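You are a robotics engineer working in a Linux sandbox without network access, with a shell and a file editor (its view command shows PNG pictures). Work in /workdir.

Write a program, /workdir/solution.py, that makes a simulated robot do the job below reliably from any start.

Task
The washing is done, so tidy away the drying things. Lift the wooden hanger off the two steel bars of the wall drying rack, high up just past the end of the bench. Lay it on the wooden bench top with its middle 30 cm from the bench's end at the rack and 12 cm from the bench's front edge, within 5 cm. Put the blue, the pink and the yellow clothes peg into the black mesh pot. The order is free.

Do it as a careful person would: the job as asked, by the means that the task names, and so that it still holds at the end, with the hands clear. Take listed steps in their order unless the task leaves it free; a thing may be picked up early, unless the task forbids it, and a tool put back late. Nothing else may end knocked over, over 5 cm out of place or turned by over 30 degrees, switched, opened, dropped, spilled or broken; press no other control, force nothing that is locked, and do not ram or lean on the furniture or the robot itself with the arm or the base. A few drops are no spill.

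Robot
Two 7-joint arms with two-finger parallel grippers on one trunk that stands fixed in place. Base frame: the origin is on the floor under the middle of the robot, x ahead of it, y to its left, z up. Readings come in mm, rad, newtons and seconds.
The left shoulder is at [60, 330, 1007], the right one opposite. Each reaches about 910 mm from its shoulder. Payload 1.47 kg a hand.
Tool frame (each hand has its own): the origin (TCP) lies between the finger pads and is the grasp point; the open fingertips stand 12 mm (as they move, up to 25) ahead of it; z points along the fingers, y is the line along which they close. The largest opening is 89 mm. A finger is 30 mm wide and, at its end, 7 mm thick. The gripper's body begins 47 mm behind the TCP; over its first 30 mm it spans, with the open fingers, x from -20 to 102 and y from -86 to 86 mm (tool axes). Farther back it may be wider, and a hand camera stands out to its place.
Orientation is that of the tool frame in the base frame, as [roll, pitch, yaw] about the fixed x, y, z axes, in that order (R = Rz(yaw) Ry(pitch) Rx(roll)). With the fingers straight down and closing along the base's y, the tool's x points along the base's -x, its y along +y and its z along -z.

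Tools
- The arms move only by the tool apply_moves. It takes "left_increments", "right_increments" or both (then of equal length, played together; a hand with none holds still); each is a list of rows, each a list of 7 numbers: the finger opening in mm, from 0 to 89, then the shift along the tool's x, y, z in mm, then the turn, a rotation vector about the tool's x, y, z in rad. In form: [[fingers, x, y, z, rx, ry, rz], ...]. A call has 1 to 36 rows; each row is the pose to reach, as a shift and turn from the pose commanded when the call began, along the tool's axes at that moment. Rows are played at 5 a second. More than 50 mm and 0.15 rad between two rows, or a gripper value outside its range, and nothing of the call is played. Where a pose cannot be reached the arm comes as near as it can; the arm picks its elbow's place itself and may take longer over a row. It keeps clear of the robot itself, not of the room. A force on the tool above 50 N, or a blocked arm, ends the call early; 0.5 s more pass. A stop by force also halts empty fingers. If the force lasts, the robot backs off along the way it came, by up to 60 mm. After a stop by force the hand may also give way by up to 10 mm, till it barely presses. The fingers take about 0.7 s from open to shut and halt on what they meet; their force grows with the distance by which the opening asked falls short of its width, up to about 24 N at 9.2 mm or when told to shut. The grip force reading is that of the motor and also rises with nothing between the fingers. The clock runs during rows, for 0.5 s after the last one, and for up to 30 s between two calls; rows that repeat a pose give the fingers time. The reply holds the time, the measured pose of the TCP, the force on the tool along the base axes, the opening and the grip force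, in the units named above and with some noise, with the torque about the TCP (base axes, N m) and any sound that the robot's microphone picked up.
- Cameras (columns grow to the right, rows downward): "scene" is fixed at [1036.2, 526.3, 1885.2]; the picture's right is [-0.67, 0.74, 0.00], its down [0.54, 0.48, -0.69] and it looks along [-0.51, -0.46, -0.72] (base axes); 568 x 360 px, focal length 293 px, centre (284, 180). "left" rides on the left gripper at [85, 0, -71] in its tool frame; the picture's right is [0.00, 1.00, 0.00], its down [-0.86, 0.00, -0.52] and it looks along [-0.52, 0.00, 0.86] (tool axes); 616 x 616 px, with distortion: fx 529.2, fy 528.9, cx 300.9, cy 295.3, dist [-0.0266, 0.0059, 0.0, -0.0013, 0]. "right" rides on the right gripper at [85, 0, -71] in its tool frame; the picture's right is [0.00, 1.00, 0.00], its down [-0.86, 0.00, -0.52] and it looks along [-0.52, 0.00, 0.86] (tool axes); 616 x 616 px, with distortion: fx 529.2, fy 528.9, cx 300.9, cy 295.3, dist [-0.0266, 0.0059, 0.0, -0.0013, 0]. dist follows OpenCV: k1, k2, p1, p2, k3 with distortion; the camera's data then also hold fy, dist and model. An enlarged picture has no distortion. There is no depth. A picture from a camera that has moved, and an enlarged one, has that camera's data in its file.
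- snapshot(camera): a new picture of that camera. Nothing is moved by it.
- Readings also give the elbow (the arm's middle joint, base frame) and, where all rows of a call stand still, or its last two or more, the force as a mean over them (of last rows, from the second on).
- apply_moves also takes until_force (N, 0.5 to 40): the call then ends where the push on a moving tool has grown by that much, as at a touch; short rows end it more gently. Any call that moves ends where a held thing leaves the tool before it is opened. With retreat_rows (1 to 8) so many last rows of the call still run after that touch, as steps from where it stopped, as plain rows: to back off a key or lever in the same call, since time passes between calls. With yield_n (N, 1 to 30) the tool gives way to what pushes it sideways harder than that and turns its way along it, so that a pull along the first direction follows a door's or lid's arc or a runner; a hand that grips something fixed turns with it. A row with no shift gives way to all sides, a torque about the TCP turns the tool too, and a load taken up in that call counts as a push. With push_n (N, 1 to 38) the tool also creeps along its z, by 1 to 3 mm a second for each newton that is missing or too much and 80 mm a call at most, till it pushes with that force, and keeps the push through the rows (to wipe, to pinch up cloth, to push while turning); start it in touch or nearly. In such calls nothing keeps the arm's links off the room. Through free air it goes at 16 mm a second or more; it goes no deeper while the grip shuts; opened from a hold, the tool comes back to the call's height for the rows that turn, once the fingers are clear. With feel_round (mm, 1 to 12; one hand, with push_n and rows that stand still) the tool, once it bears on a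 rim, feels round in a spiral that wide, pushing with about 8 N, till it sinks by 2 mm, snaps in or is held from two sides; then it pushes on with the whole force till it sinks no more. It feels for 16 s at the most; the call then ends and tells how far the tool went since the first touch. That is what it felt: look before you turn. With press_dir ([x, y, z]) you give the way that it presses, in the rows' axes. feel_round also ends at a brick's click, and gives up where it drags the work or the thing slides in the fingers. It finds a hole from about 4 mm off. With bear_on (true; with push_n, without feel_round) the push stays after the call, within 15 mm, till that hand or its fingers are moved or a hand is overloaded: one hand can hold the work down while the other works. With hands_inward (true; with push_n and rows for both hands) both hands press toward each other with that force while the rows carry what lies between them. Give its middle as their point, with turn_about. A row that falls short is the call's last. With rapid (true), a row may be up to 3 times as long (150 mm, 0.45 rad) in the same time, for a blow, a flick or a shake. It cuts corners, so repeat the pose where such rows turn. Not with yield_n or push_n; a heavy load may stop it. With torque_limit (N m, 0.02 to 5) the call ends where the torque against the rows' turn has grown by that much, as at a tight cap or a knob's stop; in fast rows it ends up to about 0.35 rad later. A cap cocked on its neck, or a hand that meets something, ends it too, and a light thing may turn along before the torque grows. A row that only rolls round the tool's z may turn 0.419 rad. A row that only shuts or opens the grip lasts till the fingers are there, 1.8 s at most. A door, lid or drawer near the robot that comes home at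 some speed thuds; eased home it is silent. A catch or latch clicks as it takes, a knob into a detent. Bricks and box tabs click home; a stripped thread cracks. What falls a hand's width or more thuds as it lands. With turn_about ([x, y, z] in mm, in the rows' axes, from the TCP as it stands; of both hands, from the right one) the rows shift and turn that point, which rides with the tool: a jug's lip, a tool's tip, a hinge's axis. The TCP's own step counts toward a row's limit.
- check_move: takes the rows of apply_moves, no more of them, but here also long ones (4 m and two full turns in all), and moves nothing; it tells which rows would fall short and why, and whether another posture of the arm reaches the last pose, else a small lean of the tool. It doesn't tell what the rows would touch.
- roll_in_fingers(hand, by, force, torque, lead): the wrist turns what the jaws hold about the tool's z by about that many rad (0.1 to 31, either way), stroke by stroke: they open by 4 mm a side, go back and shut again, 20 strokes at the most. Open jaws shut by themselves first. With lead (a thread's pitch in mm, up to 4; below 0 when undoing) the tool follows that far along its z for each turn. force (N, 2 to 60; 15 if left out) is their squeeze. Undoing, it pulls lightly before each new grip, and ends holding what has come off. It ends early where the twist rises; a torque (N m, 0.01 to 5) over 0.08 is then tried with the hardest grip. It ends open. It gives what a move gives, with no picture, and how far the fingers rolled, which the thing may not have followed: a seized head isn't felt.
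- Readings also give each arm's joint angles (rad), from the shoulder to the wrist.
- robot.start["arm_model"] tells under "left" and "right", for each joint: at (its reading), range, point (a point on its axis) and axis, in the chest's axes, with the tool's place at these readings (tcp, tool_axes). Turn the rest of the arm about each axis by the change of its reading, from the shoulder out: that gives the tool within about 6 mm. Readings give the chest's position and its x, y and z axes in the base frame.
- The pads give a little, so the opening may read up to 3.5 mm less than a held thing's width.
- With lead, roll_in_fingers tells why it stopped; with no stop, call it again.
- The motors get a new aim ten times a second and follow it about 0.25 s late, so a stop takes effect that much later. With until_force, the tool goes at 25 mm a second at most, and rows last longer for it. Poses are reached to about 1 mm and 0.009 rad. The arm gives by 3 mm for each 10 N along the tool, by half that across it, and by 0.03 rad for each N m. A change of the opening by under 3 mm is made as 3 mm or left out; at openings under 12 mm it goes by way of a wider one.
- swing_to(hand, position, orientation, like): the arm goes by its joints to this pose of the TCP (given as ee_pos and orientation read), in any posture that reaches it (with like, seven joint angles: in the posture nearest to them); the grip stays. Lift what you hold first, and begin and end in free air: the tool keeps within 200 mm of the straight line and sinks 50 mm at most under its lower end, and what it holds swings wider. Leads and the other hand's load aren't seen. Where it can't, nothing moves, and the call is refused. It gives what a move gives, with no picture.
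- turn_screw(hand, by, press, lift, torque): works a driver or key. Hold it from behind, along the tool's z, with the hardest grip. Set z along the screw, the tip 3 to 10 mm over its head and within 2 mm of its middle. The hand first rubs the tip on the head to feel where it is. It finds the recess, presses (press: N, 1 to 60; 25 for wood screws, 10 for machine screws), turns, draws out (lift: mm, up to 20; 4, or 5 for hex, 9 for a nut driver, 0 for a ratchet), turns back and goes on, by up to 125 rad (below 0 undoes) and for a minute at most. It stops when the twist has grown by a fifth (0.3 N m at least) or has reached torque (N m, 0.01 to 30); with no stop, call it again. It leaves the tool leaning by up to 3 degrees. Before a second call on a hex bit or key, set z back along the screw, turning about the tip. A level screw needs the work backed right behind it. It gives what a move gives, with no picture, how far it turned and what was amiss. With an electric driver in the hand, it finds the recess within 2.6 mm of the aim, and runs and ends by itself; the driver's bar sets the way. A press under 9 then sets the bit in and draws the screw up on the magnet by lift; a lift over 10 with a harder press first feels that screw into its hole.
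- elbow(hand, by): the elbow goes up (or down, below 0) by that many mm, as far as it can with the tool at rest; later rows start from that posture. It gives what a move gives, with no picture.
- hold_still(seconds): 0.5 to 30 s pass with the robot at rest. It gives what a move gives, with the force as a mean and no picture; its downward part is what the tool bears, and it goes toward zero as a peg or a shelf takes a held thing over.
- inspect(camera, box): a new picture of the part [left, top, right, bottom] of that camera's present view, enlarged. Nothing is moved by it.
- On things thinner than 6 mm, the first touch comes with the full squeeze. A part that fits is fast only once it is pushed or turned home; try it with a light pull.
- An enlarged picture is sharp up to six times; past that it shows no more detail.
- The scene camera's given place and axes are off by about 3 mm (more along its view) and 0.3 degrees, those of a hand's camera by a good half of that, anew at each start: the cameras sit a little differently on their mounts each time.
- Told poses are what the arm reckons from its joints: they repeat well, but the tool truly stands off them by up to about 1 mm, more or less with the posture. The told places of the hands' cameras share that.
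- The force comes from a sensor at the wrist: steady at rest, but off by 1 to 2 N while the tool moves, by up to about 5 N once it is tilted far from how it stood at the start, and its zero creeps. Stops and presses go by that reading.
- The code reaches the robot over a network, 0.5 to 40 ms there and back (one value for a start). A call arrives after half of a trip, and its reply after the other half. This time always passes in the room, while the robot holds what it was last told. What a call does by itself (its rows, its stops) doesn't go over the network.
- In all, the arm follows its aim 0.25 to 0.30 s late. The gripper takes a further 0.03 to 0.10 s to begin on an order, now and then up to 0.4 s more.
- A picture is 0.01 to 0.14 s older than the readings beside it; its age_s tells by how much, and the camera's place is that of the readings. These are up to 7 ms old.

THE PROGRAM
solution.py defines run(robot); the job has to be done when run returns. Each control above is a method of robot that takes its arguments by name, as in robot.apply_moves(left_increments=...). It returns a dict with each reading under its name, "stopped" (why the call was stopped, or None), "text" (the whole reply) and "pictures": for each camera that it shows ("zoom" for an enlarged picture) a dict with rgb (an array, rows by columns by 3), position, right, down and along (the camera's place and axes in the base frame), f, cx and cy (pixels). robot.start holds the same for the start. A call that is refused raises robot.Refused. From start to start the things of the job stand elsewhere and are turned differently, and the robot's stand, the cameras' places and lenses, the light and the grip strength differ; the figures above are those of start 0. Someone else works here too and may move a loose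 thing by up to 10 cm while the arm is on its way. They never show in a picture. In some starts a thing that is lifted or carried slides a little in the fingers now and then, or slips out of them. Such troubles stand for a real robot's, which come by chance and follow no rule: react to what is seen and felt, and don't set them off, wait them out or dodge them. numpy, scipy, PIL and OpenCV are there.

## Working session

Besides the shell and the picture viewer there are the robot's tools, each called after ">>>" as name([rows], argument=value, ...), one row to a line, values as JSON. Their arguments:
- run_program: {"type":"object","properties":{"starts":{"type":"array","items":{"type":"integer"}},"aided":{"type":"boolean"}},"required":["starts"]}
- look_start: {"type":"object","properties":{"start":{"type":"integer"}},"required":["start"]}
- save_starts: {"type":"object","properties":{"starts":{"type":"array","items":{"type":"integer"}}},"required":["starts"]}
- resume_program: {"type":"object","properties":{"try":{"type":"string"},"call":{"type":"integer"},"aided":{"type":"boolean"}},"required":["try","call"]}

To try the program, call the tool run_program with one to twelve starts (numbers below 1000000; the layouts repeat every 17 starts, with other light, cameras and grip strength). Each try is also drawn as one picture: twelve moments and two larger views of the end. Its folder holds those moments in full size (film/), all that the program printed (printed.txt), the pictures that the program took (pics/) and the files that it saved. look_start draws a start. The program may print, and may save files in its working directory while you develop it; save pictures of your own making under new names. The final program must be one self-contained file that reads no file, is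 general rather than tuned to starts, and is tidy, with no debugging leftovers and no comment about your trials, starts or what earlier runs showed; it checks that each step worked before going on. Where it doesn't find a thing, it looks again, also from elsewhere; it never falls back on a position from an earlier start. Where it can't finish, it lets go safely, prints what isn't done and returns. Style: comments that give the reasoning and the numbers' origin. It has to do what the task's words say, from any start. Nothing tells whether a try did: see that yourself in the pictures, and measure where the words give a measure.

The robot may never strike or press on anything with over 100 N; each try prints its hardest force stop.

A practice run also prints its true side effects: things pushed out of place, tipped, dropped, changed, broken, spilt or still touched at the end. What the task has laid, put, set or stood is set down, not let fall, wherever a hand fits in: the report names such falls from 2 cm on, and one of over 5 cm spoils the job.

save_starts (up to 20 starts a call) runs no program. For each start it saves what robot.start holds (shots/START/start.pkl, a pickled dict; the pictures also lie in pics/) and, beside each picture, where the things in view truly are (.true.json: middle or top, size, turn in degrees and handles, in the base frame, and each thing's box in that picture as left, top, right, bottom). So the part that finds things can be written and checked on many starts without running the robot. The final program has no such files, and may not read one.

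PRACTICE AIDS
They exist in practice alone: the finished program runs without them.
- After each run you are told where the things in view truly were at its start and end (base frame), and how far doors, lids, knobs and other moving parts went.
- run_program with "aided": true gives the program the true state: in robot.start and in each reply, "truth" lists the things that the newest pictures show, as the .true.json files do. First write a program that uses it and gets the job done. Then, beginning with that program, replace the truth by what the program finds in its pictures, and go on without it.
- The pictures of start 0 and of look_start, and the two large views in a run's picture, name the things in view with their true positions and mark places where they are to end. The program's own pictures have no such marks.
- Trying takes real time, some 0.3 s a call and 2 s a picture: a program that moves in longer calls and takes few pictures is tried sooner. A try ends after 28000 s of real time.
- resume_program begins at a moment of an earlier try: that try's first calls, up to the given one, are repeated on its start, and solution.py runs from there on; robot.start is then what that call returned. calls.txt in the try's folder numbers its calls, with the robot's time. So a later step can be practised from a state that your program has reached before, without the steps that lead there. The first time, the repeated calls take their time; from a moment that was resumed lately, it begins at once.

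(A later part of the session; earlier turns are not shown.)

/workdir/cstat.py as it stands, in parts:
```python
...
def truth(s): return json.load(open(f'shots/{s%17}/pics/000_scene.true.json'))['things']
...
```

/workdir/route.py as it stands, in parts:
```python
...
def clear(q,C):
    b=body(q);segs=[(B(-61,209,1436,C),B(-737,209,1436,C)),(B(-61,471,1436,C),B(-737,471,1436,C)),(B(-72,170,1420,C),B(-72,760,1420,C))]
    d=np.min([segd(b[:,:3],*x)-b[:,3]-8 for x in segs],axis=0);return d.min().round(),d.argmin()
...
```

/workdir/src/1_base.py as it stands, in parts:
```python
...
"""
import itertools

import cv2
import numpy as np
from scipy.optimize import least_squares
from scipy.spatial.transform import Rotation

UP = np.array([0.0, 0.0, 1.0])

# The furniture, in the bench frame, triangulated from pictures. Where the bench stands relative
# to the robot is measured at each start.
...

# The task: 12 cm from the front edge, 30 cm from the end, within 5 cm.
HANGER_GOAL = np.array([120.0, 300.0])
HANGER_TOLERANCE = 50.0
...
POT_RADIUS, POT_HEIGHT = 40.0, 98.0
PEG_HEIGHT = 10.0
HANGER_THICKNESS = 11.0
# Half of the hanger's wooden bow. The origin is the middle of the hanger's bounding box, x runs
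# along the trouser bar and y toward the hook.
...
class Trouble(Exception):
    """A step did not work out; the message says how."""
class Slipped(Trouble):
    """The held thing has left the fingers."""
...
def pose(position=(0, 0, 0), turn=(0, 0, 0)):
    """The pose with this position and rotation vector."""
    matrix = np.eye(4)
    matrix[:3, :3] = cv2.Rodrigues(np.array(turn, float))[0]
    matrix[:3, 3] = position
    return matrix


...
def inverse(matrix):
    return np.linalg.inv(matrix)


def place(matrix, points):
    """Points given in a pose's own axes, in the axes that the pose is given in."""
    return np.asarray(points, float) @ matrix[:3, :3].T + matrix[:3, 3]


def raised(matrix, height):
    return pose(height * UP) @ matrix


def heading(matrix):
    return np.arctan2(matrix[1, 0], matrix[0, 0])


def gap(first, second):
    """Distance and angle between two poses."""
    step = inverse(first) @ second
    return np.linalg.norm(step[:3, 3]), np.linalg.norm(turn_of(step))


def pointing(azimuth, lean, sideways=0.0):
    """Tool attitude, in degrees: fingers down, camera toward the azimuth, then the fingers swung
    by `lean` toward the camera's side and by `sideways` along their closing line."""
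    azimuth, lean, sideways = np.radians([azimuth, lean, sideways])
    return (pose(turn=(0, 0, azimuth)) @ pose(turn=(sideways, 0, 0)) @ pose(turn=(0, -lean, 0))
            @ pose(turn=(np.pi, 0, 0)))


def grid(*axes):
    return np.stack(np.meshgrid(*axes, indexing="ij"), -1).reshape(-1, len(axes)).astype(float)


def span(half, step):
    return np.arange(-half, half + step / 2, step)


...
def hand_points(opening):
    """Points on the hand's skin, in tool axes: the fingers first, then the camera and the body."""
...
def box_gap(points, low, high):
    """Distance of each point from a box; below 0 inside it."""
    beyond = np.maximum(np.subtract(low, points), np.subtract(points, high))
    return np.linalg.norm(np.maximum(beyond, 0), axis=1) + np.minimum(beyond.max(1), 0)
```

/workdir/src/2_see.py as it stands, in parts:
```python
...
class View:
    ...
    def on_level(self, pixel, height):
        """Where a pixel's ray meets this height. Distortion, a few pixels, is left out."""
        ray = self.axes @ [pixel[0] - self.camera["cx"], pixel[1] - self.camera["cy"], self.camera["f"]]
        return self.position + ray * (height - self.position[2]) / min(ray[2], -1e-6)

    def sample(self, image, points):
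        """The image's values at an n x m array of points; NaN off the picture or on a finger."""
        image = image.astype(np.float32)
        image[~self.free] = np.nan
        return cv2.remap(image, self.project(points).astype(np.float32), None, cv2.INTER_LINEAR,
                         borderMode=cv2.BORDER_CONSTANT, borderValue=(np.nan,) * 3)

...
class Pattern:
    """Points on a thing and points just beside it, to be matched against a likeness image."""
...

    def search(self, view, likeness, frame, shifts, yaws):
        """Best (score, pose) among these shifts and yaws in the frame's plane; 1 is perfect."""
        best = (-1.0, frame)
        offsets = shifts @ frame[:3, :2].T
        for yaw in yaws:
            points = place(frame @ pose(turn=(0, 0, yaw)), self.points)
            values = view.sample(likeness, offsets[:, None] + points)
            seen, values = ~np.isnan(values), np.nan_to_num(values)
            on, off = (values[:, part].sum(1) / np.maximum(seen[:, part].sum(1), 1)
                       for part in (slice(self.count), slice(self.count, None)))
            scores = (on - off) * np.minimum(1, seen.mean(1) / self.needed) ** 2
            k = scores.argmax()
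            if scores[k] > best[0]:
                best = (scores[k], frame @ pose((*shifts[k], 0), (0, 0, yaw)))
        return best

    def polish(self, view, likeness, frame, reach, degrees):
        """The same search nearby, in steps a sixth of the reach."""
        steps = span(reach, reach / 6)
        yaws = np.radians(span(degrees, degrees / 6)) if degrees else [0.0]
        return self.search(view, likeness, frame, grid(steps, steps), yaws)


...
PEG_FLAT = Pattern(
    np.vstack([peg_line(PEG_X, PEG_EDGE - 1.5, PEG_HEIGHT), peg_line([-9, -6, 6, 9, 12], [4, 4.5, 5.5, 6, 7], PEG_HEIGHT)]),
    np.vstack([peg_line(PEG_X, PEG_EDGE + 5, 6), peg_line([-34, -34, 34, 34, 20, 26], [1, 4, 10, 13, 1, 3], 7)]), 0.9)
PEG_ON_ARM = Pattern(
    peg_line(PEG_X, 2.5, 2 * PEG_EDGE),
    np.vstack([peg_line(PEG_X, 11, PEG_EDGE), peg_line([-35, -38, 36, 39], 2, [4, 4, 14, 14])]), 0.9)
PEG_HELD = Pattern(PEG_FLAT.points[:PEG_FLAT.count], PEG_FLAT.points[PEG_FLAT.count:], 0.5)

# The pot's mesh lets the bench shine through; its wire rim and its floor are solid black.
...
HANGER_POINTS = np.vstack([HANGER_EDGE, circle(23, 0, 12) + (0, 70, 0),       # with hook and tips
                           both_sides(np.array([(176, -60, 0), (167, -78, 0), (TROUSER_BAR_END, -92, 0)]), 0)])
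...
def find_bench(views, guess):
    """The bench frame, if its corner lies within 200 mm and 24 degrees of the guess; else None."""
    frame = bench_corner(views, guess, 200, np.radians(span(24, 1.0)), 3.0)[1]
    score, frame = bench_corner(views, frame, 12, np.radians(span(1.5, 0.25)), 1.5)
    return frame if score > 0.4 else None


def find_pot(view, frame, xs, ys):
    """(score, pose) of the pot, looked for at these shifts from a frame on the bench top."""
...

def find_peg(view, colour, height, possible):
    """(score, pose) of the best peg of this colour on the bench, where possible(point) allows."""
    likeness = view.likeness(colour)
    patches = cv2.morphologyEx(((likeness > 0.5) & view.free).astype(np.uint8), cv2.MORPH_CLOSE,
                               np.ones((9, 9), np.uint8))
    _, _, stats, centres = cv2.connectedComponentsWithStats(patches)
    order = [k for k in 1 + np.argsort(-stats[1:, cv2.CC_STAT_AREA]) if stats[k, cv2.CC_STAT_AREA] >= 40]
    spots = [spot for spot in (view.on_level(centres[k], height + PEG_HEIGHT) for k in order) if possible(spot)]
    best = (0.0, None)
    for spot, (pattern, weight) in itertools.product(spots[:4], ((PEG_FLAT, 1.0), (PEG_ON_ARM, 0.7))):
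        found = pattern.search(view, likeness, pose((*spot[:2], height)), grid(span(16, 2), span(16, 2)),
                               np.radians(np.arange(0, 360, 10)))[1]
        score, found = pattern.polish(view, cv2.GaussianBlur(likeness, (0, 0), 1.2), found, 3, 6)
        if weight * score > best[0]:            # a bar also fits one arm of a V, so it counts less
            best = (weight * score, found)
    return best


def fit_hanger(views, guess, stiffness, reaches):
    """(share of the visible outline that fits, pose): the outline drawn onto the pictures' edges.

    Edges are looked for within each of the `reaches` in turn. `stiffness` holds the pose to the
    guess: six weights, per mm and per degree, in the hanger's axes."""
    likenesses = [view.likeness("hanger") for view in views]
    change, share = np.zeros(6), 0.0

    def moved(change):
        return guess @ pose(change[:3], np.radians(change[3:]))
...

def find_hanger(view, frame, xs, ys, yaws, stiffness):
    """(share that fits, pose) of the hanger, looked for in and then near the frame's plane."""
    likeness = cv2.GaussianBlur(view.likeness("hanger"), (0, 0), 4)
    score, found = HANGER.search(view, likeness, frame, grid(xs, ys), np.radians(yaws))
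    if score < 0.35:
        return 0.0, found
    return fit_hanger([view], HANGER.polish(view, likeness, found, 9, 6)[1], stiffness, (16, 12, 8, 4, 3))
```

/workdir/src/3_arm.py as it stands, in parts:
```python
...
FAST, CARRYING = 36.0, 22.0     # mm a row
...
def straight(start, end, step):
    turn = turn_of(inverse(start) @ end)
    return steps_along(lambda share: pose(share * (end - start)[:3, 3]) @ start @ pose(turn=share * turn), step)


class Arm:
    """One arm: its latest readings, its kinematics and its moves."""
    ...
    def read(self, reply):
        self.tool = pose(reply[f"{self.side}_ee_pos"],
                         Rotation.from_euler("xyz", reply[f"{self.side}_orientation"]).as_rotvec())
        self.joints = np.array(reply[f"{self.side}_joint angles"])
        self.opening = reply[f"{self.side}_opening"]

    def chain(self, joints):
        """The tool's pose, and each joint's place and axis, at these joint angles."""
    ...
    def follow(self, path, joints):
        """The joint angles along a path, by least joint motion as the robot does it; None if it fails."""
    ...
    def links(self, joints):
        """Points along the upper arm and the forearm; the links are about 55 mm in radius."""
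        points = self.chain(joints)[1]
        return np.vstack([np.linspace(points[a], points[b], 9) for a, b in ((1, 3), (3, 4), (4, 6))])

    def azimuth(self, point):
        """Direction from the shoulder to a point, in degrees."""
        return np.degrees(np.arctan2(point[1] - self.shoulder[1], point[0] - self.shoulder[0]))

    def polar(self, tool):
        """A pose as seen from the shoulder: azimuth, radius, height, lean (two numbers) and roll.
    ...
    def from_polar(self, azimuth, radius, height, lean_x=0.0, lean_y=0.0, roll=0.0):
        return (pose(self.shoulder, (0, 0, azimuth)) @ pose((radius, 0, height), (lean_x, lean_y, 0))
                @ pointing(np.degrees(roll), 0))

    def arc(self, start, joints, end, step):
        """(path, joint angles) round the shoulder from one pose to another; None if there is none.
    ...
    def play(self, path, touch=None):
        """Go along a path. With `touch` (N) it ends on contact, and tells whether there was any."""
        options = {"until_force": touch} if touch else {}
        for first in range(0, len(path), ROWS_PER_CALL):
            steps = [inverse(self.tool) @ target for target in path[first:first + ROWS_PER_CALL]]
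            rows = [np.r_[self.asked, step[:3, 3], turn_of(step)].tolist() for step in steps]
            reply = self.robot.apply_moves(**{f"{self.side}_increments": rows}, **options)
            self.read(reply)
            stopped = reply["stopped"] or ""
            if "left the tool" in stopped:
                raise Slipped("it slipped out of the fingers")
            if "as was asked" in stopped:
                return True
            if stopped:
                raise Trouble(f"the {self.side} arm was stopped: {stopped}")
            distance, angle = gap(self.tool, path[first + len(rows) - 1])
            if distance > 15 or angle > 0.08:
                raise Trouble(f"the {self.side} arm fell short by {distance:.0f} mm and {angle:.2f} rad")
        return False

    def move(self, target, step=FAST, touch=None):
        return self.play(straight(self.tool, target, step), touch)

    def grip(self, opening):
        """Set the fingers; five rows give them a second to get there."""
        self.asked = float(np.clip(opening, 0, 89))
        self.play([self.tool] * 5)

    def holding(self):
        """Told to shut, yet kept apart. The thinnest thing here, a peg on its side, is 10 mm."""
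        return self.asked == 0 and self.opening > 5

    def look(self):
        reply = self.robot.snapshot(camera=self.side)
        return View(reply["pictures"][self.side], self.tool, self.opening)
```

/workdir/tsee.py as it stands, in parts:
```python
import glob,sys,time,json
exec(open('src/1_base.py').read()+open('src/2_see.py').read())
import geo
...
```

```bash
cd /workdir && python3 - <<'E'
s=open('src/1_base.py').read()
a=s.index('# The furniture');b=s.index('# The task:')
s=s[:a]+'''# The furniture as boxes (lowest and highest corner) in the bench frame, triangulated from pictures.
# Where the bench stands relative to the robot is measured each time.
BENCH_HEIGHT = 850.0
BENCH = ((0, 0, -BENCH_HEIGHT), (760, 1500, 0))
FURNITURE = (((325, 50, 0), (740, 640, 78)),             # the press and its open lid
             ((465, 100, 0), (740, 600, 490)),
             ((201, -737, 578), (217, -61, 594)),        # the rack's two bars and the arm that bears them
             ((463, -737, 578), (479, -61, 594)),
             ((170, -80, 562), (760, -64, 578)))
RACK_CORNER = np.array([170.0, -61.0, 586.0])            # the part that the right arm has to go round
RACK_MIDDLE = np.array([340.0, -160.0, 595.0])           # between the bars' free ends, just over them

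'''+s[b:]
s=s.replace("PEG_HEIGHT = 10.0\n","PEG_HEIGHT = 10.0\nPEG_BOX = ((-30, -14, 0), (30, 14, 28))                  # however it lies\n")
s=s.replace("from scipy.spatial.transform import Rotation","from scipy.spatial.distance import cdist\nfrom scipy.spatial.transform import Rotation")
s=s.replace("import itertools\n","import itertools\nfrom collections import Counter, namedtuple\n")
s=s.replace('''def grid(*axes):''','''def pinch(azimuth, lean, sideways, depth):
    """Tool pose that pinches the origin, with the pads' lowest corner `depth` below it. An upright
    pad, 30 mm wide, bears with its middle; the more it leans, the nearer to that corner it bears."""
    attitude = pointing(azimuth, lean, sideways)
    corner = place(pointing(azimuth, 0), (lean / 4 - 15, 0, depth - 14 * abs(np.sin(np.radians(sideways)))))
    return pose(corner - place(attitude, (-15, 0, 25))) @ attitude


def grid(*axes):''')
open('src/1_base.py','w').write(s.rstrip()+'\n\n\n')

s=open('src/2_see.py').read()
s=s.replace("score > 0.4 else None","score > 0.38 else None")
a=s.index('def find_peg');b=s.index('def fit_hanger')
s=s[:a]+'''def find_peg(view, colour, height, possible):
    """The peg of this colour on the bench, where possible(point) allows; None unless it is in plain view."""
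    likeness = view.likeness(colour)
    patches = cv2.morphologyEx(((likeness > 0.5) & view.free).astype(np.uint8), cv2.MORPH_CLOSE,
                               np.ones((9, 9), np.uint8))
    _, _, stats, centres = cv2.connectedComponentsWithStats(patches)
    order = [k for k in 1 + np.argsort(-stats[1:, cv2.CC_STAT_AREA]) if stats[k, cv2.CC_STAT_AREA] >= 40]
    spots = [spot for spot in (view.on_level(centres[k], height + PEG_HEIGHT) for k in order) if possible(spot)]
    # A bar also fits one arm of a V, so the V is tried first.
    for pattern, spot in itertools.product((PEG_FLAT, PEG_ON_ARM), spots[:4]):
        found = pattern.search(view, likeness, pose((*spot[:2], height)), grid(span(16, 2), span(16, 2)),
                               np.radians(np.arange(0, 360, 10)))[1]
        score, found = pattern.polish(view, cv2.GaussianBlur(likeness, (0, 0), 1.2), found, 3, 6)
        if score > 0.72:
            return Peg(found, pattern)
    return None


def colours_in_pot(view, pot):
    """The pegs that show in the pot, seen from straight above. A peg covers some 600 square mm; a
    tenth of that will do, as one may stand upright or lie under another."""
    spots = grid(span(36, 1.5), span(36, 1.5), [20])
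    spots = place(pot, spots[np.linalg.norm(spots[:, :2], axis=1) < 36])[None]
    return {colour for colour in COLOURS if np.nansum(view.sample(view.likeness(colour), spots)) * 1.5 ** 2 > 60}


'''+s[b:]
s=s.replace("PEG_HELD = Pattern(PEG_FLAT.points[:PEG_FLAT.count], PEG_FLAT.points[PEG_FLAT.count:], 0.5)\n",'Peg = namedtuple("Peg", "pose pattern")\n')
s=s.replace('''    def search(self, view, likeness, frame, shifts, yaws):''','''    def search(self, view, likeness, frame, shifts, yaws):''')
open('src/2_see.py','w').write(s)

s=open('src/3_arm.py').read()
s=s.replace('''        options = {"until_force": touch} if touch else {}
''','''        options = {"until_force": touch} if touch else {}
        path = path + path[-1:] * 2                    # the arm comes to rest before anything is read
''')
s=s.replace('''        """Set the fingers; five rows give them a second to get there."""''','''        """Set the fingers and give them a second to get there."""''').replace("self.play([self.tool] * 5)","self.play([self.tool] * 3)")
s=s.replace('''        reply = self.robot.snapshot(camera=self.side)
''','''        reply = self.robot.snapshot(camera=self.side)
        self.read(reply)
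''')
open('src/3_arm.py','w').write(s)
E
cat > src/4_job.py <<'E'
# ---------------------------------------------------------------- the job

TRIES = 6                   # for each thing
TOUCH = 4.0                 # N: twice what the force reading wanders by while the tool moves
HOVER = 135.0               # over a grip on the bench: fingers and load clear the 98 mm pot
# From 530 mm up the camera covers 600 mm, so each spot along the bench is in two pictures or more.
SURVEY = ((70, 60), (70, 210), (70, 360), (70, 510))
WIDER_SURVEY = ((70, 680), (220, 560), (220, 380), (220, 200), (-30, 130))
# How firmly a fit holds the hanger to its guess: along x, y, z and about them.
FREE = np.array([0.02, 0.02, 0.05, 0.1, 0.1, 0.02])
LYING = np.array([0.02, 0.02, 3.0, 3.0, 3.0, 0.02])

Grip = namedtuple("Grip", "pose opening")       # the tool's pose in the thing's axes


class Job:
    """What is known of the room, and the steps that change it."""

    def __init__(self, robot):
        self.left, self.right = Arm(robot, "left"), Arm(robot, "right")
        self.failures = (Trouble, robot.Refused)
        self.bench = pose((270, 0, BENCH_HEIGHT), (0, 0, -np.pi / 4))       # only where the search begins
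        self.pot = None
        self.hanger = None
        self.pegs = {}          # those on the bench, by colour
        self.potted = set()

    # ------------------------------------------------------------ getting about

    def clearance(self, points, ignore=()):
        """Least distance from the points to the furniture and to the things that are known."""
        local = place(inverse(self.bench), points)
        gaps = [("furniture", box_gap(local, *box)) for box in FURNITURE] + [("bench", box_gap(local, *BENCH))]
        gaps += [(colour, box_gap(place(inverse(peg.pose), points), *PEG_BOX)) for colour, peg in self.pegs.items()]
        if self.pot is not None:
            offsets = points - self.pot[:3, 3]
            section = np.column_stack([np.linalg.norm(offsets[:, :2], axis=1), offsets[:, 2]])
            gaps.append(("pot", box_gap(section, (-POT_RADIUS, 0), (POT_RADIUS, POT_HEIGHT))))
        if self.hanger is not None and "hanger" not in ignore:
            gaps.append(("hanger", cdist(points, place(self.hanger, HANGER_POINTS)) - HANGER_THICKNESS / 2))
        return min(distances.min() for name, distances in gaps if name not in ignore)

    def room(self, arm, tool, joints, load):
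        """The clearance of a whole arm, with the points of what it holds (in tool axes)."""
        return min(self.clearance(place(tool, np.vstack([hand_points(arm.opening), *load]))),
                   self.clearance(arm.links(joints)) - 55)

    def route(self, arm, target, load=(), step=FAST):
        """(path, last joint angles) of a clear way to the target; None if there is none. Where the
        rack is in the way, the arm swings aside to a lane 35 degrees off it, and changes height there."""
        lane = np.radians(arm.azimuth(place(self.bench, RACK_CORNER)) + 35)
        ways = [[target]]
        if arm is self.right:
            leave, enter = (arm.from_polar(lane, *arm.polar(tool)[1:]) for tool in (arm.tool, target))
            ways += [[leave, target], [leave, enter, target]]
        needed = min(12, self.room(arm, arm.tool, arm.joints, load) - 3)        # it may begin in a tight spot
        for stops in ways:
            path, postures = [arm.tool], [arm.joints]
            for stop in stops:
                leg = arm.arc(path[-1], postures[-1], stop, step)
                if leg is None:
                    break
                path, postures = path + leg[0], postures + leg[1]
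            else:
                if all(self.room(arm, *state, load) > needed for state in zip(path, postures)):
                    return path[1:], postures[-1]
        return None

    def reaches(self, arm, first, *further, load=()):
        """Whether the arm gets to the first pose, and from there straight on through the others."""
        way = self.route(arm, first, load)
        poses = (first, *further)
        return way is not None and arm.follow(
            [between for a, b in zip(poses, further) for between in straight(a, b, FAST)], way[1]) is not None

    def go(self, arm, target, load=()):
        way = self.route(arm, target, load, CARRYING if load else FAST)
        if way is None:
            raise Trouble(f"the {arm.side} arm has no clear way")
        arm.play(way[0])

    def park(self, arm):
        """The left hand waits beside the robot; the right one beneath the rack, its wrist 60 mm clear."""
        place_to_wait = arm.from_polar(0.9, 400, 1200) if arm is self.left else arm.from_polar(0, 370, 1045)
        if gap(arm.tool, place_to_wait)[0] > 10:
            self.go(arm, place_to_wait)

    def withdraw(self, arm):
        """Lift an empty hand clear of the things on the bench."""
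        height = BENCH_HEIGHT + HOVER + 25 - arm.tool[2, 3]
        if height > 5:
            arm.move(raised(arm.tool, height))

    def set_down(self, arm, target):
        """Lower what is held to the target, or until it touches; let go and lift the hand."""
        arm.move(raised(target, -4), touch=TOUCH)
        arm.grip(max(arm.opening + 16, 40))
        arm.move(raised(arm.tool, 35))
        self.withdraw(arm)

    # ------------------------------------------------------------ looking

    def look_down(self, point, height, azimuth):
        """A picture from straight above a point. The camera looks 31.2 degrees off the fingers."""
        attitude = pointing(azimuth, 31.2)
        self.go(self.left, pose(point + height * UP - place(attitude, (85, 0, -71))) @ attitude)
        return self.left.look()

    def sweep(self, spots):
        """Pictures from over these spots of the bench, as far as the arm gets there."""
        views = []
        for spot in spots:
            try:
                views.append(self.look_down(place(self.bench, (*spot, 0)), 530, np.degrees(heading(self.bench))))
            except self.failures as trouble:
                print(f"A viewpoint is left out: {trouble}.")
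        return views

    def measure_bench(self):
        """Find the bench frame; returns the pictures, which also show the things."""
        views = []
        for spots in (SURVEY, ((0, -20), (150, 130), (-60, 280))):
            views += self.sweep(spots)
            found = find_bench(views, self.bench) if views else None
            if found is not None:
                self.bench = found
                return views
        raise Trouble("the bench's corner was not found")

    def on_free_top(self, point):
        """Whether a point is on the strip in front of the press, and not in the pot."""
        x, y, _ = place(inverse(self.bench), point)
        in_pot = self.pot is not None and np.linalg.norm((point - self.pot[:3, 3])[:2]) < POT_RADIUS
        return -25 < x < 325 and -25 < y < 900 and not in_pot

    def notice_pot(self, view):
        """Take in the pot if it is in view. A stray match scores under 0.3, a half-hidden pot about 0.5."""
        score, found = find_pot(view, self.bench, np.arange(16, 310, 4), np.arange(16, 860, 4))
        if score > 0.5:
            self.pot = found
        return score > 0.5

    def notice(self, view):
        """Take in the pot and the pegs that a picture shows; returns the colours of those pegs."""
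        self.notice_pot(view)
        seen = {colour: find_peg(view, colour, BENCH_HEIGHT, self.on_free_top)
                for colour in COLOURS if colour not in self.potted}
        seen = {colour: peg for colour, peg in seen.items() if peg is not None}
        self.pegs.update(seen)
        return set(seen)

    def notice_hanger(self, views):
        """Take in the hanger if it lies on the bench."""
        level = raised(self.bench, HANGER_THICKNESS / 2)
        share, found = max((find_hanger(view, level, np.arange(0, 330, 12), np.arange(0, 750, 12), LYING)
                            for view in views), key=lambda fit: fit[0], default=(0, None))
        if share > 0.5:
            self.hanger = fit_hanger(views, found, LYING, (6, 4, 3))[1]

    def look_into_pot(self):
        centre = self.pot[:3, 3]
        view = self.look_down(centre, 300, self.left.azimuth(centre))
        return colours_in_pot(view, self.pot) if self.notice_pot(view) else set()

    def survey(self, views=None):
        """Find everything on the bench afresh, from further viewpoints while something is missing."""
        self.park(self.right)
        self.withdraw(self.left)
        views = views or self.sweep(SURVEY)
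        hanger_was_moved = self.hanger is not None
        potted, self.potted, self.pegs, self.pot, self.hanger = self.potted, set(), {}, None, None
        for further in (WIDER_SURVEY, ()):
            for view in views:
                self.notice_pot(view)
            for view in views:
                self.notice(view)
            if hanger_was_moved and self.hanger is None:
                self.notice_hanger(views)
            self.potted = potted - set(self.pegs)
            if self.pot is not None and self.missing_pegs():
                self.potted |= self.look_into_pot() & self.missing_pegs()
            if self.pot is not None and not self.missing_pegs():
                break
            views = self.sweep(further)

    def missing_pegs(self):
        return set(COLOURS) - set(self.pegs) - self.potted

    # ------------------------------------------------------------ gripping

    def choose_grip(self, arm, name, thing, options, lift):
        """The cheapest of the (cost, Grip) options that the arm reaches with room for the hand.
        Little room and much wrist roll add to the cost."""
        ranked = []
        for cost, grip in options:
            tool = thing @ grip.pose
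            room = min(self.clearance(place(raised(tool, height), hand_points(grip.opening)), (name, "bench"))
                       for height in (0, 15))
            if room > 3:
                ranked.append((cost + max(0, 15 - room) / 2 + abs(arm.polar(tool)[5]), grip))
        for _, grip in sorted(ranked, key=lambda option: option[0]):
            if self.reaches(arm, raised(thing @ grip.pose, lift), thing @ grip.pose):
                return grip
        raise Trouble("no grip on it is within reach and clear of the other things")

    def close_on(self, arm, target, widths):
        """Go down to the grip and shut the fingers; let go again unless they measure one of the widths."""
        opening = arm.asked
        if arm.move(target, touch=TOUCH) and gap(arm.tool, target)[0] > 3:
            arm.move(raised(arm.tool, 35))
            raise Trouble("the hand touched something on its way down")
        arm.grip(0)
        width = arm.opening
        if not widths[0] < width < widths[1]:
            arm.grip(opening)
            arm.move(raised(arm.tool, 35))
            raise Trouble(f"the fingers shut to {width:.0f} mm")

    # ------------------------------------------------------------ pegs

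    @staticmethod
    def peg_grips():
        """Across the V at its middle, the tips 2 mm over the bench. Upright is best. Leaning along
        the peg adds reach; a grip askew turns the peg as it shuts; a sideways lean lifts one pad."""
        return [(lean / 15 + abs(askew) / 6 + abs(sideways) / 1.5,
                 Grip(raised(pinch(end + askew, lean, sideways, 3), 5), 44 + 0.8 * abs(askew)))
                for end, askew, lean, sideways in grid((0, 180), span(24, 12), (0, 15, 30, 45), span(6, 6))]

    def pick_peg(self, colour):
        """Look from high and from close by, beginning anew if the peg has moved; grip and lift it.
        Returns the peg's pose in the tool's axes."""
        arm = self.left
        for _ in range(4):
            grip = self.choose_grip(arm, colour, self.pegs[colour].pose, self.peg_grips(), HOVER)
            arm.asked = grip.opening
            target = self.pegs[colour].pose @ grip.pose
            self.go(arm, raised(target, HOVER))
            for height in (HOVER, 40):
                if height < HOVER and arm.move(raised(target, height), touch=TOUCH):
                    raise Trouble("the hand touched something on its way down")
                if colour not in self.notice(arm.look()):
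                    raise Trouble("it is no longer where it was seen")
                planned, target = target, self.pegs[colour].pose @ grip.pose
                distance, angle = gap(planned, target)
                room = self.clearance(place(target, hand_points(grip.opening)), (colour, "bench"))
                if distance > 8 or angle > 0.15 or room < 1:
                    self.withdraw(arm)
                    break
            else:
                arm.move(raised(target, 15), touch=TOUCH)
                self.close_on(arm, target, (5, 32))
                return inverse(arm.tool) @ self.pegs[colour].pose
        raise Trouble("it keeps changing its place")

    def peg_in_hand(self, view, colour, peg):
        """The held peg, in the tool's axes, as the picture shows it: shutting turns it, and it may slide."""
        arm = self.left
        if not arm.holding():
            raise Slipped("it slipped out of the fingers")
        likeness = view.likeness(colour)
        pattern = Pattern(*np.split(peg.pattern.points, [peg.pattern.count]), 0.5)      # the fingers hide a part
        found = pattern.search(view, likeness, arm.tool @ peg.pose, grid(span(16, 1), span(8, 1)),
                               np.radians(span(30, 3)))
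        return peg._replace(pose=inverse(arm.tool) @ found[1]) if found[0] > 0.4 else peg

    def in_pot(self, load, lean):
        """(tool pose, depth) with the load and the fingers as deep in the pot as they fit, opened too.
        The pot is 37 mm in radius inside; 2 mm are kept free."""
        attitude = pointing(self.left.azimuth(self.pot[:3, 3]), lean)
        load, hand = place(attitude, load), place(attitude, hand_points(self.release_opening()))
        lowest = min(load[:, 2].min(), hand[:, 2].min())
        for depth in range(44, 0, -2):
            inside = np.vstack([load, hand[hand[:, 2] < lowest + depth + 3]])
            centre, radius = cv2.minEnclosingCircle(inside[:, :2].astype(np.float32))
            if radius < 35:
                break
        return pose(self.pot[:3, 3] + (-centre[0], -centre[1], POT_HEIGHT - depth - lowest)) @ attitude, depth

    def release_opening(self):
        """Wide enough for a peg's handles, 28 mm, to pass."""
        return max(self.left.opening + 8, 32)

    def drop_in_pot(self, colour, peg):
        """Centre the peg over the pot by pictures that show both, lower it in and let go."""
        arm = self.left
        outline = peg.pattern.points[:peg.pattern.count] * (1.07, 1.1, 1)       # from its inner points to its skin
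        outline = np.vstack([outline, outline * (1, 1, 0)])
        for _ in range(4):
            load = place(peg.pose, outline)
            for lean in (0, 10, 20, 30, 40):            # a lean only where an upright hand does not reach
                target, depth = self.in_pot(load, lean)
                if self.reaches(arm, raised(target, depth + 70), target, load=[load]):
                    break
            else:
                raise Trouble("the pot is out of reach")
            self.go(arm, raised(target, depth + 70), [load])
            for height in (70, 20):
                if height < 70:
                    arm.move(raised(target, depth + height), CARRYING)
                view = arm.look()
                peg = self.peg_in_hand(view, colour, peg)
                if not self.notice_pot(view):
                    self.search_pot()
                    break
                planned, (target, depth) = target, self.in_pot(place(peg.pose, outline), lean)
                if np.linalg.norm((target - planned)[:2, 3]) > 12:
                    break
            else:
                arm.move(raised(target, depth + 8), CARRYING)
                if arm.move(target, touch=TOUCH - 1):
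                    arm.move(raised(arm.tool, 3))
                arm.grip(self.release_opening())
                arm.move(raised(arm.tool, depth + 40), CARRYING)
                return
        raise Trouble("the pot keeps changing its place")

    def search_pot(self):
        """Look for the pot from higher up, the peg still in hand."""
        last = self.pot[:3, 3]
        for point in (last, *place(self.bench, [(120, y, 0) for y in (550, 350, 150)])):
            if self.notice_pot(self.look_down(point, 450, self.left.azimuth(point))):
                return
        raise Trouble("the pot was not found")

    def put_away(self, colour):
        arm = self.left
        held = self.pick_peg(colour)
        peg, taken_at = self.pegs.pop(colour), arm.tool
        try:
            arm.move(raised(arm.tool, HOVER), CARRYING)
            self.drop_in_pot(colour, peg._replace(pose=held))
        except self.failures:
            if arm.holding():
                self.go(arm, raised(taken_at, HOVER))
                self.set_down(arm, taken_at)
            raise
        if colour not in self.look_into_pot():
            raise Trouble("it does not show in the pot")
        self.potted.add(colour)

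    # ------------------------------------------------------------ hanger

    @staticmethod
    def hanger_grips(best_lean, depth):
        """Across one arm of the bow, 62 mm from the middle, where it runs at 27 degrees. From there
        outward its flanks are parallel, so the pads bear along a line and it cannot swivel."""
        return [(abs(lean - best_lean) / 8,
                 Grip(pose((62 * side, -13.5, 0)) @ pinch(90 + 63 * side, lean, 0, depth), 54))
                for side, lean in grid((-1, 1), (0, 15, 30, 40, 47, 54, 61))]

    def look_on_rack(self):
        """Find the hanger from in front of the near bar, and from further along it if need be."""
        arm = self.right
        for along in (0, -90, 50, -180):
            viewpoint = self.bench @ pose(RACK_MIDDLE + (-150, along - 15, 95)) @ pointing(13, 60)
            if not self.reaches(arm, viewpoint):
                continue
            self.go(arm, viewpoint)
            view = arm.look()
            share, found = find_hanger(view, self.bench @ pose(RACK_MIDDLE + (0, along, 0)),
                                       span(104, 8), span(136, 8), FREE)
            if share > 0.6:
                self.hanger = found
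                return [view]
        raise Trouble("it is neither on the rack nor on the bench")

    def pick_hanger(self, arm, views, options, lift, stiffness):
        """Look again from over the grip, beginning anew if the hanger has moved, and grip it.
        Returns the hanger's pose in the tool's axes."""
        for _ in range(4):
            grip = self.choose_grip(arm, "hanger", self.hanger, options, lift)
            arm.asked = grip.opening
            planned = self.hanger @ grip.pose
            self.go(arm, raised(planned, lift))
            view = arm.look()
            share, found = find_hanger(view, self.hanger, span(112, 8), span(112, 8), stiffness, span(40, 8))
            if share < 0.6:
                raise Trouble("it is no longer where it was seen")
            if gap(planned, found @ grip.pose)[0] > 8:
                self.hanger, views = found, []
                continue
            self.hanger = fit_hanger(views + [view], found, stiffness, (6, 4, 3))[1]
            target = self.hanger @ grip.pose
            arm.move(raised(target, 25), touch=TOUCH)
            self.close_on(arm, target, (20, 38))
            return inverse(arm.tool) @ self.hanger
        raise Trouble("it keeps changing its place")

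    def hanger_in_hand(self, arm, held):
        """The hanger's pose in the tool's axes, as a picture shows it; it may have sagged in the fingers."""
        view = arm.look()
        if not arm.holding():
            raise Slipped("it slipped out of the fingers")
        for sag in (0, 0.15, 0.3, 0.5, 0.75):
            share, found = fit_hanger([view], arm.tool @ pose(turn=(0, -sag, 0)) @ held, 3 * FREE, (14, 8, 4, 3))
            if share > 0.7:
                return inverse(arm.tool) @ found
        return held

    def laying_pose(self, arm, held):
        """The tool's pose that lays the hanger level and near its goal, clear of the pot, the press and
        the bench's edges. It stays within 25 of the 50 mm allowed, and along the edge if it can."""
        load, hand = place(held, HANGER_POINTS), hand_points(54)
        ranked = []
        for x, y, yaw in grid(span(24, 8), span(24, 8), np.arange(0, 360, 6)):
            askew, shift = abs(yaw % 180 - 90), np.hypot(x, y)
            if shift < 26 and askew < 50:
                lying = pose((*(HANGER_GOAL + (x, y)), HANGER_THICKNESS / 2), (0, 0, np.radians(yaw)))
                tool = self.bench @ lying @ inverse(held)
                tool = raised(tool, max(0, BENCH_HEIGHT - place(tool, hand)[:, 2].min()))
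                room = self.clearance(place(tool, np.vstack([load, hand[::3]])), ("bench",))
                overhang = max(0, 10 - place(lying, HANGER_POINTS)[:, :2].min())
                if room > 5:
                    cost = shift / 8 + askew / 10 + overhang / 8 + max(0, 25 - room) / 3 + abs(arm.polar(tool)[5])
                    ranked.append((cost, tool))
        for _, tool in sorted(ranked, key=lambda option: option[0])[:200:4]:
            if self.reaches(arm, raised(tool, HOVER), tool, load=[load]):
                return tool
        raise Trouble("there is no clear way to lay it at its place")

    def move_hanger(self):
        """Fetch the hanger from the rack with the right hand, or shift it on the bench with the left."""
        if self.hanger is None:
            # The rack is high: only a leaning hand reaches it, and lifts by no more than 40 mm. The
            # pads can pass under the bow there, which makes the grip safer.
            arm, lift = self.right, 40
            self.park(self.left)
            held = self.pick_hanger(arm, self.look_on_rack(), self.hanger_grips(47, 12), lift, FREE)
        else:
            arm, lift = self.left, HOVER
            held = self.pick_hanger(arm, [], self.hanger_grips(0, 3.5), lift, LYING)
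        taken_at, taken_from, self.hanger = arm.tool, self.hanger, None
        try:
            arm.move(raised(arm.tool, lift), 8)
            held = self.hanger_in_hand(arm, held)
            self.go(arm, raised(self.laying_pose(arm, held), HOVER), [place(held, HANGER_POINTS)])
            self.notice_pot(arm.look())
            held = self.hanger_in_hand(arm, held)
            target = self.laying_pose(arm, held)
            self.go(arm, raised(target, HOVER), [place(held, HANGER_POINTS)])
            self.set_down(arm, target)
            self.hanger = target @ held
        except self.failures:
            if arm.holding():
                self.go(arm, raised(taken_at, lift), [place(held, HANGER_POINTS)])
                self.set_down(arm, taken_at)
            self.hanger = taken_from
            raise

    def hanger_miss(self):
        """How far the hanger's middle is from its goal."""
        if self.hanger is None:
            return np.inf
        return np.linalg.norm(place(inverse(self.bench), self.hanger[:3, 3]) - (*HANGER_GOAL, 0))

    # ------------------------------------------------------------ the whole

    def work(self):
        self.survey(self.measure_bench())
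        tries = Counter()
        while True:
            due = [colour for colour in self.pegs if self.pot is not None and tries[colour] < TRIES]
            # 15 of the 50 mm are kept back for the errors in measuring the bench and the hanger.
            if not due and self.hanger_miss() > HANGER_TOLERANCE - 15 and tries["hanger"] < TRIES:
                due = ["hanger"]
            if not due:
                return
            thing = min(due, key=tries.__getitem__)
            tries[thing] += 1
            try:
                if thing != "hanger":
                    self.put_away(thing)
                    continue
                self.move_hanger()
            except self.failures as trouble:
                print(f"The {thing}{'' if thing == 'hanger' else ' peg'}: {trouble}.")
            self.survey()

    def report(self):
        undone = [f"the {colour} peg is not in the pot" for colour in COLOURS if colour not in self.potted]
        if self.hanger_miss() > HANGER_TOLERANCE:
            undone.append("the hanger does not lie at its place")
        print("Not done: " + "; ".join(undone) + "." if undone else
              f"Done: the pegs are in the pot, and the hanger lies {self.hanger_miss():.0f} mm from its goal.")


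def run(robot):
    job = Job(robot)
    try:
        job.work()
    except job.failures as trouble:
        print(f"Stopped: {trouble}.")
    job.report()
E
python3 - <<'E'
s=open('/workdir/src/2_see.py').read()
s=s.replace("def find_hanger(view, frame, xs, ys, yaws, stiffness):","def find_hanger(view, frame, xs, ys, stiffness, yaws=range(0, 360, 10)):")
open('/workdir/src/2_see.py','w').write(s)
E
cat > dev.py <<'E'


# ======== DEV ONLY
import time as _time, functools as _ft
np.set_printoptions(precision=1,suppress=True,linewidth=200)
_run=run
class _Spy:
    def __init__(s,r): s._r=r;s.start=r.start;s.Refused=r.Refused;s.n=0;s.truth=None;s.t=0
    def __getattr__(s,k):
        f=getattr(s._r,k)
        def g(**kw):
            r=f(**kw);s.n+=1;s.t=r.get('time_s')
            if k=='snapshot': s.truth=r.get('truth');print(f'      [{s.n}] snap {kw["camera"]}')
            else:
                h='left' if 'left_increments' in kw else 'right'
                print(f'      [{s.n}] t{s.t} {h[0]} n{len(kw[h+"_increments"])} {np.array(r[h+"_ee_pos"])} op{r[h+"_opening"]} F{r[h+"_force"]} q{r[h+"_joint angles"]} {(r["stopped"] or "")[:90]}')
            return r
        return g
def _pose(m): return f'{m[:3,3]} rot{np.degrees(Rotation.from_matrix(m[:3,:3]).as_euler("xyz"))}'
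def _fmt(v):
    if isinstance(v,np.ndarray) and v.shape==(4,4): return _pose(v)
    if isinstance(v,Peg): return 'Peg '+_pose(v.pose)+(' flat' if v.pattern is PEG_FLAT else ' ON-ARM')
    if isinstance(v,tuple): return '('+', '.join(_fmt(x) for x in v)+')'
    if isinstance(v,(float,np.floating)): return f'{v:.2f}'
    if isinstance(v,(str,set,bool,int,np.bool_)) or v is None: return str(v)
    return type(v).__name__
def _near(m):
    T=_SPY.truth
    if not T or m is None: return ''
    T=[t for t in T if 'centre' in t]
    if not T: return ''
    t=min(T,key=lambda t:np.linalg.norm(np.array(t['centre'])[:2]-m[:2,3])+.1*abs(t['centre'][2]-m[2,3]))
    return f"  TRUE {t['name']} {t['centre']} yaw{t.get('yaw')} tilt{t.get('tilt')} err{m[:3,3]-t['centre']}"
def _trace(owner,name,show=None,args=False):
    f=getattr(owner,name) if owner is not None else globals()[name]
    @_ft.wraps(f)
    def g(*a,**k):
        t=_time.process_time()
        if args: print('>>',name,*[x for x in a if isinstance(x,str)])
        v=f(*a,**k)
        if not args and (show is None or show(v,a) is not None):
            print('  ',name,*[x for x in a if isinstance(x,str)],_fmt(v),'' if show is None else show(v,a),f'({_time.process_time()-t:.1f}s)')
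        return v
    setattr(owner,name,g) if owner is not None else globals().__setitem__(name,g)
_trace(None,'bench_corner');_trace(None,'find_pot',lambda v,a:_near(v[1]) if v[0]>.25 else None)
_trace(None,'find_peg',lambda v,a:_near(v.pose) if v else None);_trace(None,'colours_in_pot')
_trace(None,'find_hanger',lambda v,a:_near(v[1]) if v[0]>0 else '');_trace(None,'fit_hanger',lambda v,a:_near(v[1]))
_trace(Job,'choose_grip');_trace(Job,'laying_pose');_trace(Job,'peg_in_hand',lambda v,a:_near(a[0].left.tool@v.pose));_trace(Job,'hanger_in_hand',lambda v,a:_near(a[1].tool@v))
for _n in ('survey','put_away','drop_in_pot','move_hanger','set_down','search_pot'): _trace(Job,_n,args=True)
def run(robot):
    global _SPY
    import builtins
    log=open('log.txt','w');old=builtins.print
    def pr(*a,**k):
        old(*a,file=log,flush=True)
        if a and isinstance(a[0],str) and a[0][:1].isupper(): old(*a)
    globals()['print']=pr
    _SPY=_Spy(robot);_run(_SPY)
E
cat > build.sh <<'E'
#!/bin/bash
cd /workdir
if [ "$1" = dev ]; then cat src/1_base.py src/2_see.py src/3_arm.py src/4_job.py dev.py > solution.py
else cat src/1_base.py src/2_see.py src/3_arm.py src/4_job.py > solution.py; fi
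python3 -c "import solution" && wc -l solution.py
E
chmod +x build.sh && ./build.sh dev
```

```text
1130 solution.py
```

```bash
cd /workdir && cat > dry.py <<'E'
import sys,pickle,time,glob
exec(''.join(open(f).read() for f in sorted(glob.glob('src/*.py'))))
from cstat import truth,corner
np.set_printoptions(precision=2,suppress=True,linewidth=200)
class R:
    class Refused(Exception): pass
def play(self,path,touch=None):
    q=self.follow(path,self.joints)
    if q is None: raise Trouble('short')
    qs=np.array([self.joints]+q);self.jump=max(getattr(self,'jump',0),np.abs(np.diff(qs,axis=0)).max())
    self.joints=q[-1];self.tool=path[-1];self.opening=self.asked if self.asked else 24;return False
Arm.play=play
def mk(s):
    r=R();r.start=pickle.load(open(f'shots/{s}/start.pkl','rb'));return Job(r)
def reach(a): p=a.chain(a.joints)[1];return round(np.linalg.norm(p[4]-p[1]))
if __name__=='__main__':
 Arm.look=lambda s:None
 for s in map(int,sys.argv[1:]):
  j=mk(s);T=truth(s);t0=time.time();L,Rt=j.left,j.right;o=f'{s:2d}'
  try:
    o+=f' views{len(j.sweep(SURVEY))}';j.bench=pose(corner(s)+850*UP,(0,0,-np.pi/4));j.park(Rt)
    j.pot=pose([t for t in T if t['name']=='pen pot'][0]['centre'][:2]+[850])
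    j.pegs={c:Peg(pose(t['centre'][:2]+[850],(0,0,np.radians(t['yaw']))),PEG_FLAT) for c,t in zip(COLOURS,[t for t in T if t['name']=='clothes peg'])}
    for c in COLOURS:
        G=j.peg_grips();g=j.choose_grip(L,c,j.pegs[c].pose,G,HOVER);cost=[k for k,x in G if x is g][0];p=j.pegs.pop(c);t=p.pose@g.pose
        j.go(L,raised(t,HOVER));L.move(t);L.opening=24;L.asked=0;L.move(raised(t,HOVER))
        ol=PEG_FLAT.points[:PEG_FLAT.count]*(1.07,1.1,1);load=place(inverse(g.pose),np.vstack([ol,ol*(1,1,0)]))
        for lean in (0,10,20,30,40):
            tg,d=j.in_pot(load,lean)
            if j.reaches(L,raised(tg,d+70),tg,load=[load]):break
        else: o+=' POTFAIL'
        j.go(L,raised(tg,d+70),[load]);j.look_down(j.pot[:3,3],300,L.azimuth(j.pot[:3,3]));o+=f' [c{cost:.0f} l{lean} d{d}]'
    j.park(L);v=j.bench@pose(RACK_MIDDLE+(-150,-15,95))@pointing(13,60);j.go(Rt,v);o+=f' look r{reach(Rt)} {Rt.joints}'
    H=j.hanger=j.bench@pose((334.5,-153,594),(np.radians(-9.7),0,0));G=j.hanger_grips(47,12);g=j.choose_grip(Rt,'hanger',H,G,40);cost=[k for k,x in G if x is g][0]
    t=H@g.pose;Rt.asked=54;j.go(Rt,raised(t,40));o+=f' grip c{cost:.1f} r{reach(Rt)}';Rt.move(t);o+=f' room{j.clearance(Rt.links(Rt.joints))-55:.0f}';Rt.move(raised(t,40));j.hanger=None;held=inverse(g.pose)
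    o+=f' load{j.room(Rt,Rt.tool,Rt.joints,[place(held,HANGER_POINTS)]):.0f}'
    lp=j.laying_pose(Rt,held);e=inverse(j.bench)@lp@held;o+=f' lay {e[:3,3].round()} {np.degrees(heading(e)):.0f}'
    j.go(Rt,raised(lp,HOVER),[place(held,HANGER_POINTS)]);Rt.move(lp);o+=f' q6 {Rt.joints[5]:.2f}';j.hanger=lp@held;Rt.asked=54;j.withdraw(Rt);j.park(Rt);o+=f' views{len(j.sweep(SURVEY+WIDER_SURVEY))}'
  except Trouble as e: o+=f' TROUBLE {e}'
  print(o,f'jump {L.jump:.2f} {getattr(Rt,"jump",0):.2f} t{time.time()-t0:.0f}')
E
timeout 550 python3 dry.py 0 1 6 16 5 8
```

```text
A viewpoint is left out: the left arm has no clear way.
A viewpoint is left out: the left arm has no clear way.
 0 views4 [c0 l0 d34] [c0 l0 d34] [c0 l0 d34] look r622 [-0.63 -0.63  0.49  0.98 -0.14  1.76  0.39] grip c0.0 r638 room58 load40 lay [120. 300.  10.] 90 q6 0.25 views7 jump 0.20 0.25 t2
A viewpoint is left out: the left arm has no clear way.
A viewpoint is left out: the left arm has no clear way.
A viewpoint is left out: the left arm has no clear way.
A viewpoint is left out: the left arm has no clear way.
 1 views4 [c0 l10 d36] [c0 l10 d36] [c0 l10 d36] look r634 [-0.82 -0.54  0.7   0.83 -0.13  1.79  0.45] grip c0.9 r619 room43 load40 lay [120. 300.  10.] 90 q6 0.22 views5 jump 0.25 0.18 t2
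A viewpoint is left out: the left arm has no clear way.
A viewpoint is left out: the left arm has no clear way.
 6 views4 [c0 l10 d36] [c0 l10 d36] [c0 l10 d36] look r613 [-0.54 -0.7   0.34  1.07 -0.13  1.75  0.31] grip c0.0 r630 room58 load40 lay [120. 300.  10.] 90 q6 0.38 views7 jump 0.30 0.21 t2
16 views4 [c0 l10 d36] [c1 l10 d42] [c0 l10 d36] TROUBLE the right arm has no clear way jump 0.27 0.10 t1
A viewpoint is left out: the left arm has no clear way.
A viewpoint is left out: the left arm has no clear way.
A viewpoint is left out: the left arm has no clear way.
A viewpoint is left out: the left arm has no clear way.
 5 views4 [c0 l10 d36] [c4 l10 d44] [c0 l10 d36] look r634 [-0.82 -0.54  0.7   0.83 -0.13  1.79  0.45] grip c0.9 r619 room43 load40 lay [120. 300.  10.] 90 q6 0.22 views5 jump 0.37 0.18 t2
A viewpoint is left out: the left arm has no clear way.
A viewpoint is left out: the left arm has no clear way.
 8 views4 [c0 l30 d36] [c0 l30 d32] [c0 l30 d32] look r622 [-0.63 -0.63  0.49  0.98 -0.14  1.76  0.39] grip c0.0 r638 room58 load40 lay [120. 300.  10.] 90 q6 0.25 views7 jump 0.28 0.25 t2
```

```bash
cd /workdir && cat > dbg.py <<'E'
from dry import *
for s in (16,0,1,6):
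    j=mk(s);Rt=j.right;j.bench=pose(corner(s)+850*UP,(0,0,-np.pi/4));print(s,'start room',j.room(Rt,Rt.tool,Rt.joints,()));j.park(Rt);print(' park',j.room(Rt,Rt.tool,Rt.joints,()),Rt.joints)
    v=j.bench@pose(RACK_MIDDLE+(-150,-15,95))@pointing(13,60)
    lane=np.radians(Rt.azimuth(place(j.bench,RACK_CORNER))+35);leave,enter=(Rt.from_polar(lane,*Rt.polar(t)[1:]) for t in (Rt.tool,v))
    p,q=Rt.tool,Rt.joints
    for stop in (leave,enter,v):
        leg=Rt.arc(p,q,stop,FAST)
        if leg is None: print('  none');break
        print('  ',[int(j.room(Rt,a,b,())) for a,b in zip(*leg)],leg[1][-1]);p,q=leg[0][-1],leg[1][-1]
E
python3 dbg.py
```

```text
16 start room 15.46250148410374
 park 78.82144703853095 [-2.14  0.57  2.36  2.17 -0.39  1.42  0.37]
   [70, 66, 65, 65, 67, 76, 87, 102, 111, 111] [-1.66  0.42  2.69  2.18 -0.18  1.35  0.17]
  none
0 start room 41.82120156108371
 park 79.97607868510701 [-0.38 -0.39  0.31  2.18  0.12  1.34 -0.11]
   [80, 75, 70, 67, 66, 71, 82, 98, 118, 141, 165, 182] [ 0.19 -0.54  0.74  2.17  0.36  1.4  -0.34]
   [187, 178, 171, 172, 171, 150, 137, 134, 137, 134, 132, 136, 147, 158, 167] [-0.11 -0.71  0.39  0.98  0.19  1.76  0.22]
   [152, 137, 122, 109, 97, 88, 81, 77, 76] [-0.63 -0.63  0.49  0.98 -0.14  1.76  0.39]
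1 start room 41.80766192401093
 park 79.9481177000601 [-0.38 -0.39  0.31  2.18  0.12  1.34 -0.11]
   [80, 80, 81, 81, 82, 82, 89, 101, 118, 139, 161, 185, 191] [ 0.21 -0.55  0.75  2.17  0.37  1.41 -0.35]
   [203, 194, 193, 198, 187, 172, 165, 166, 167, 162, 161, 165, 175, 182, 191] [-0.25 -0.63  0.58  0.84  0.15  1.79  0.33]
   [170, 150, 131, 113, 98, 86, 78, 76] [-0.82 -0.54  0.7   0.83 -0.13  1.79  0.45]
6 start room 16.82078240943156
 park 70.70570526719364 [-0.38 -0.39  0.31  2.18  0.12  1.34 -0.11]
   [66, 65, 65, 65, 66, 71, 81, 96, 113, 133, 154, 176] [ 0.17 -0.53  0.73  2.17  0.35  1.4  -0.33]
   [168, 164, 152, 147, 145, 133, 113, 103, 104, 109, 104, 106, 120, 135, 146] [-0.   -0.77  0.24  1.06  0.23  1.76  0.11]
   [133, 120, 109, 98, 90, 83, 79, 77, 76] [-0.54 -0.7   0.34  1.07 -0.13  1.75  0.31]
```

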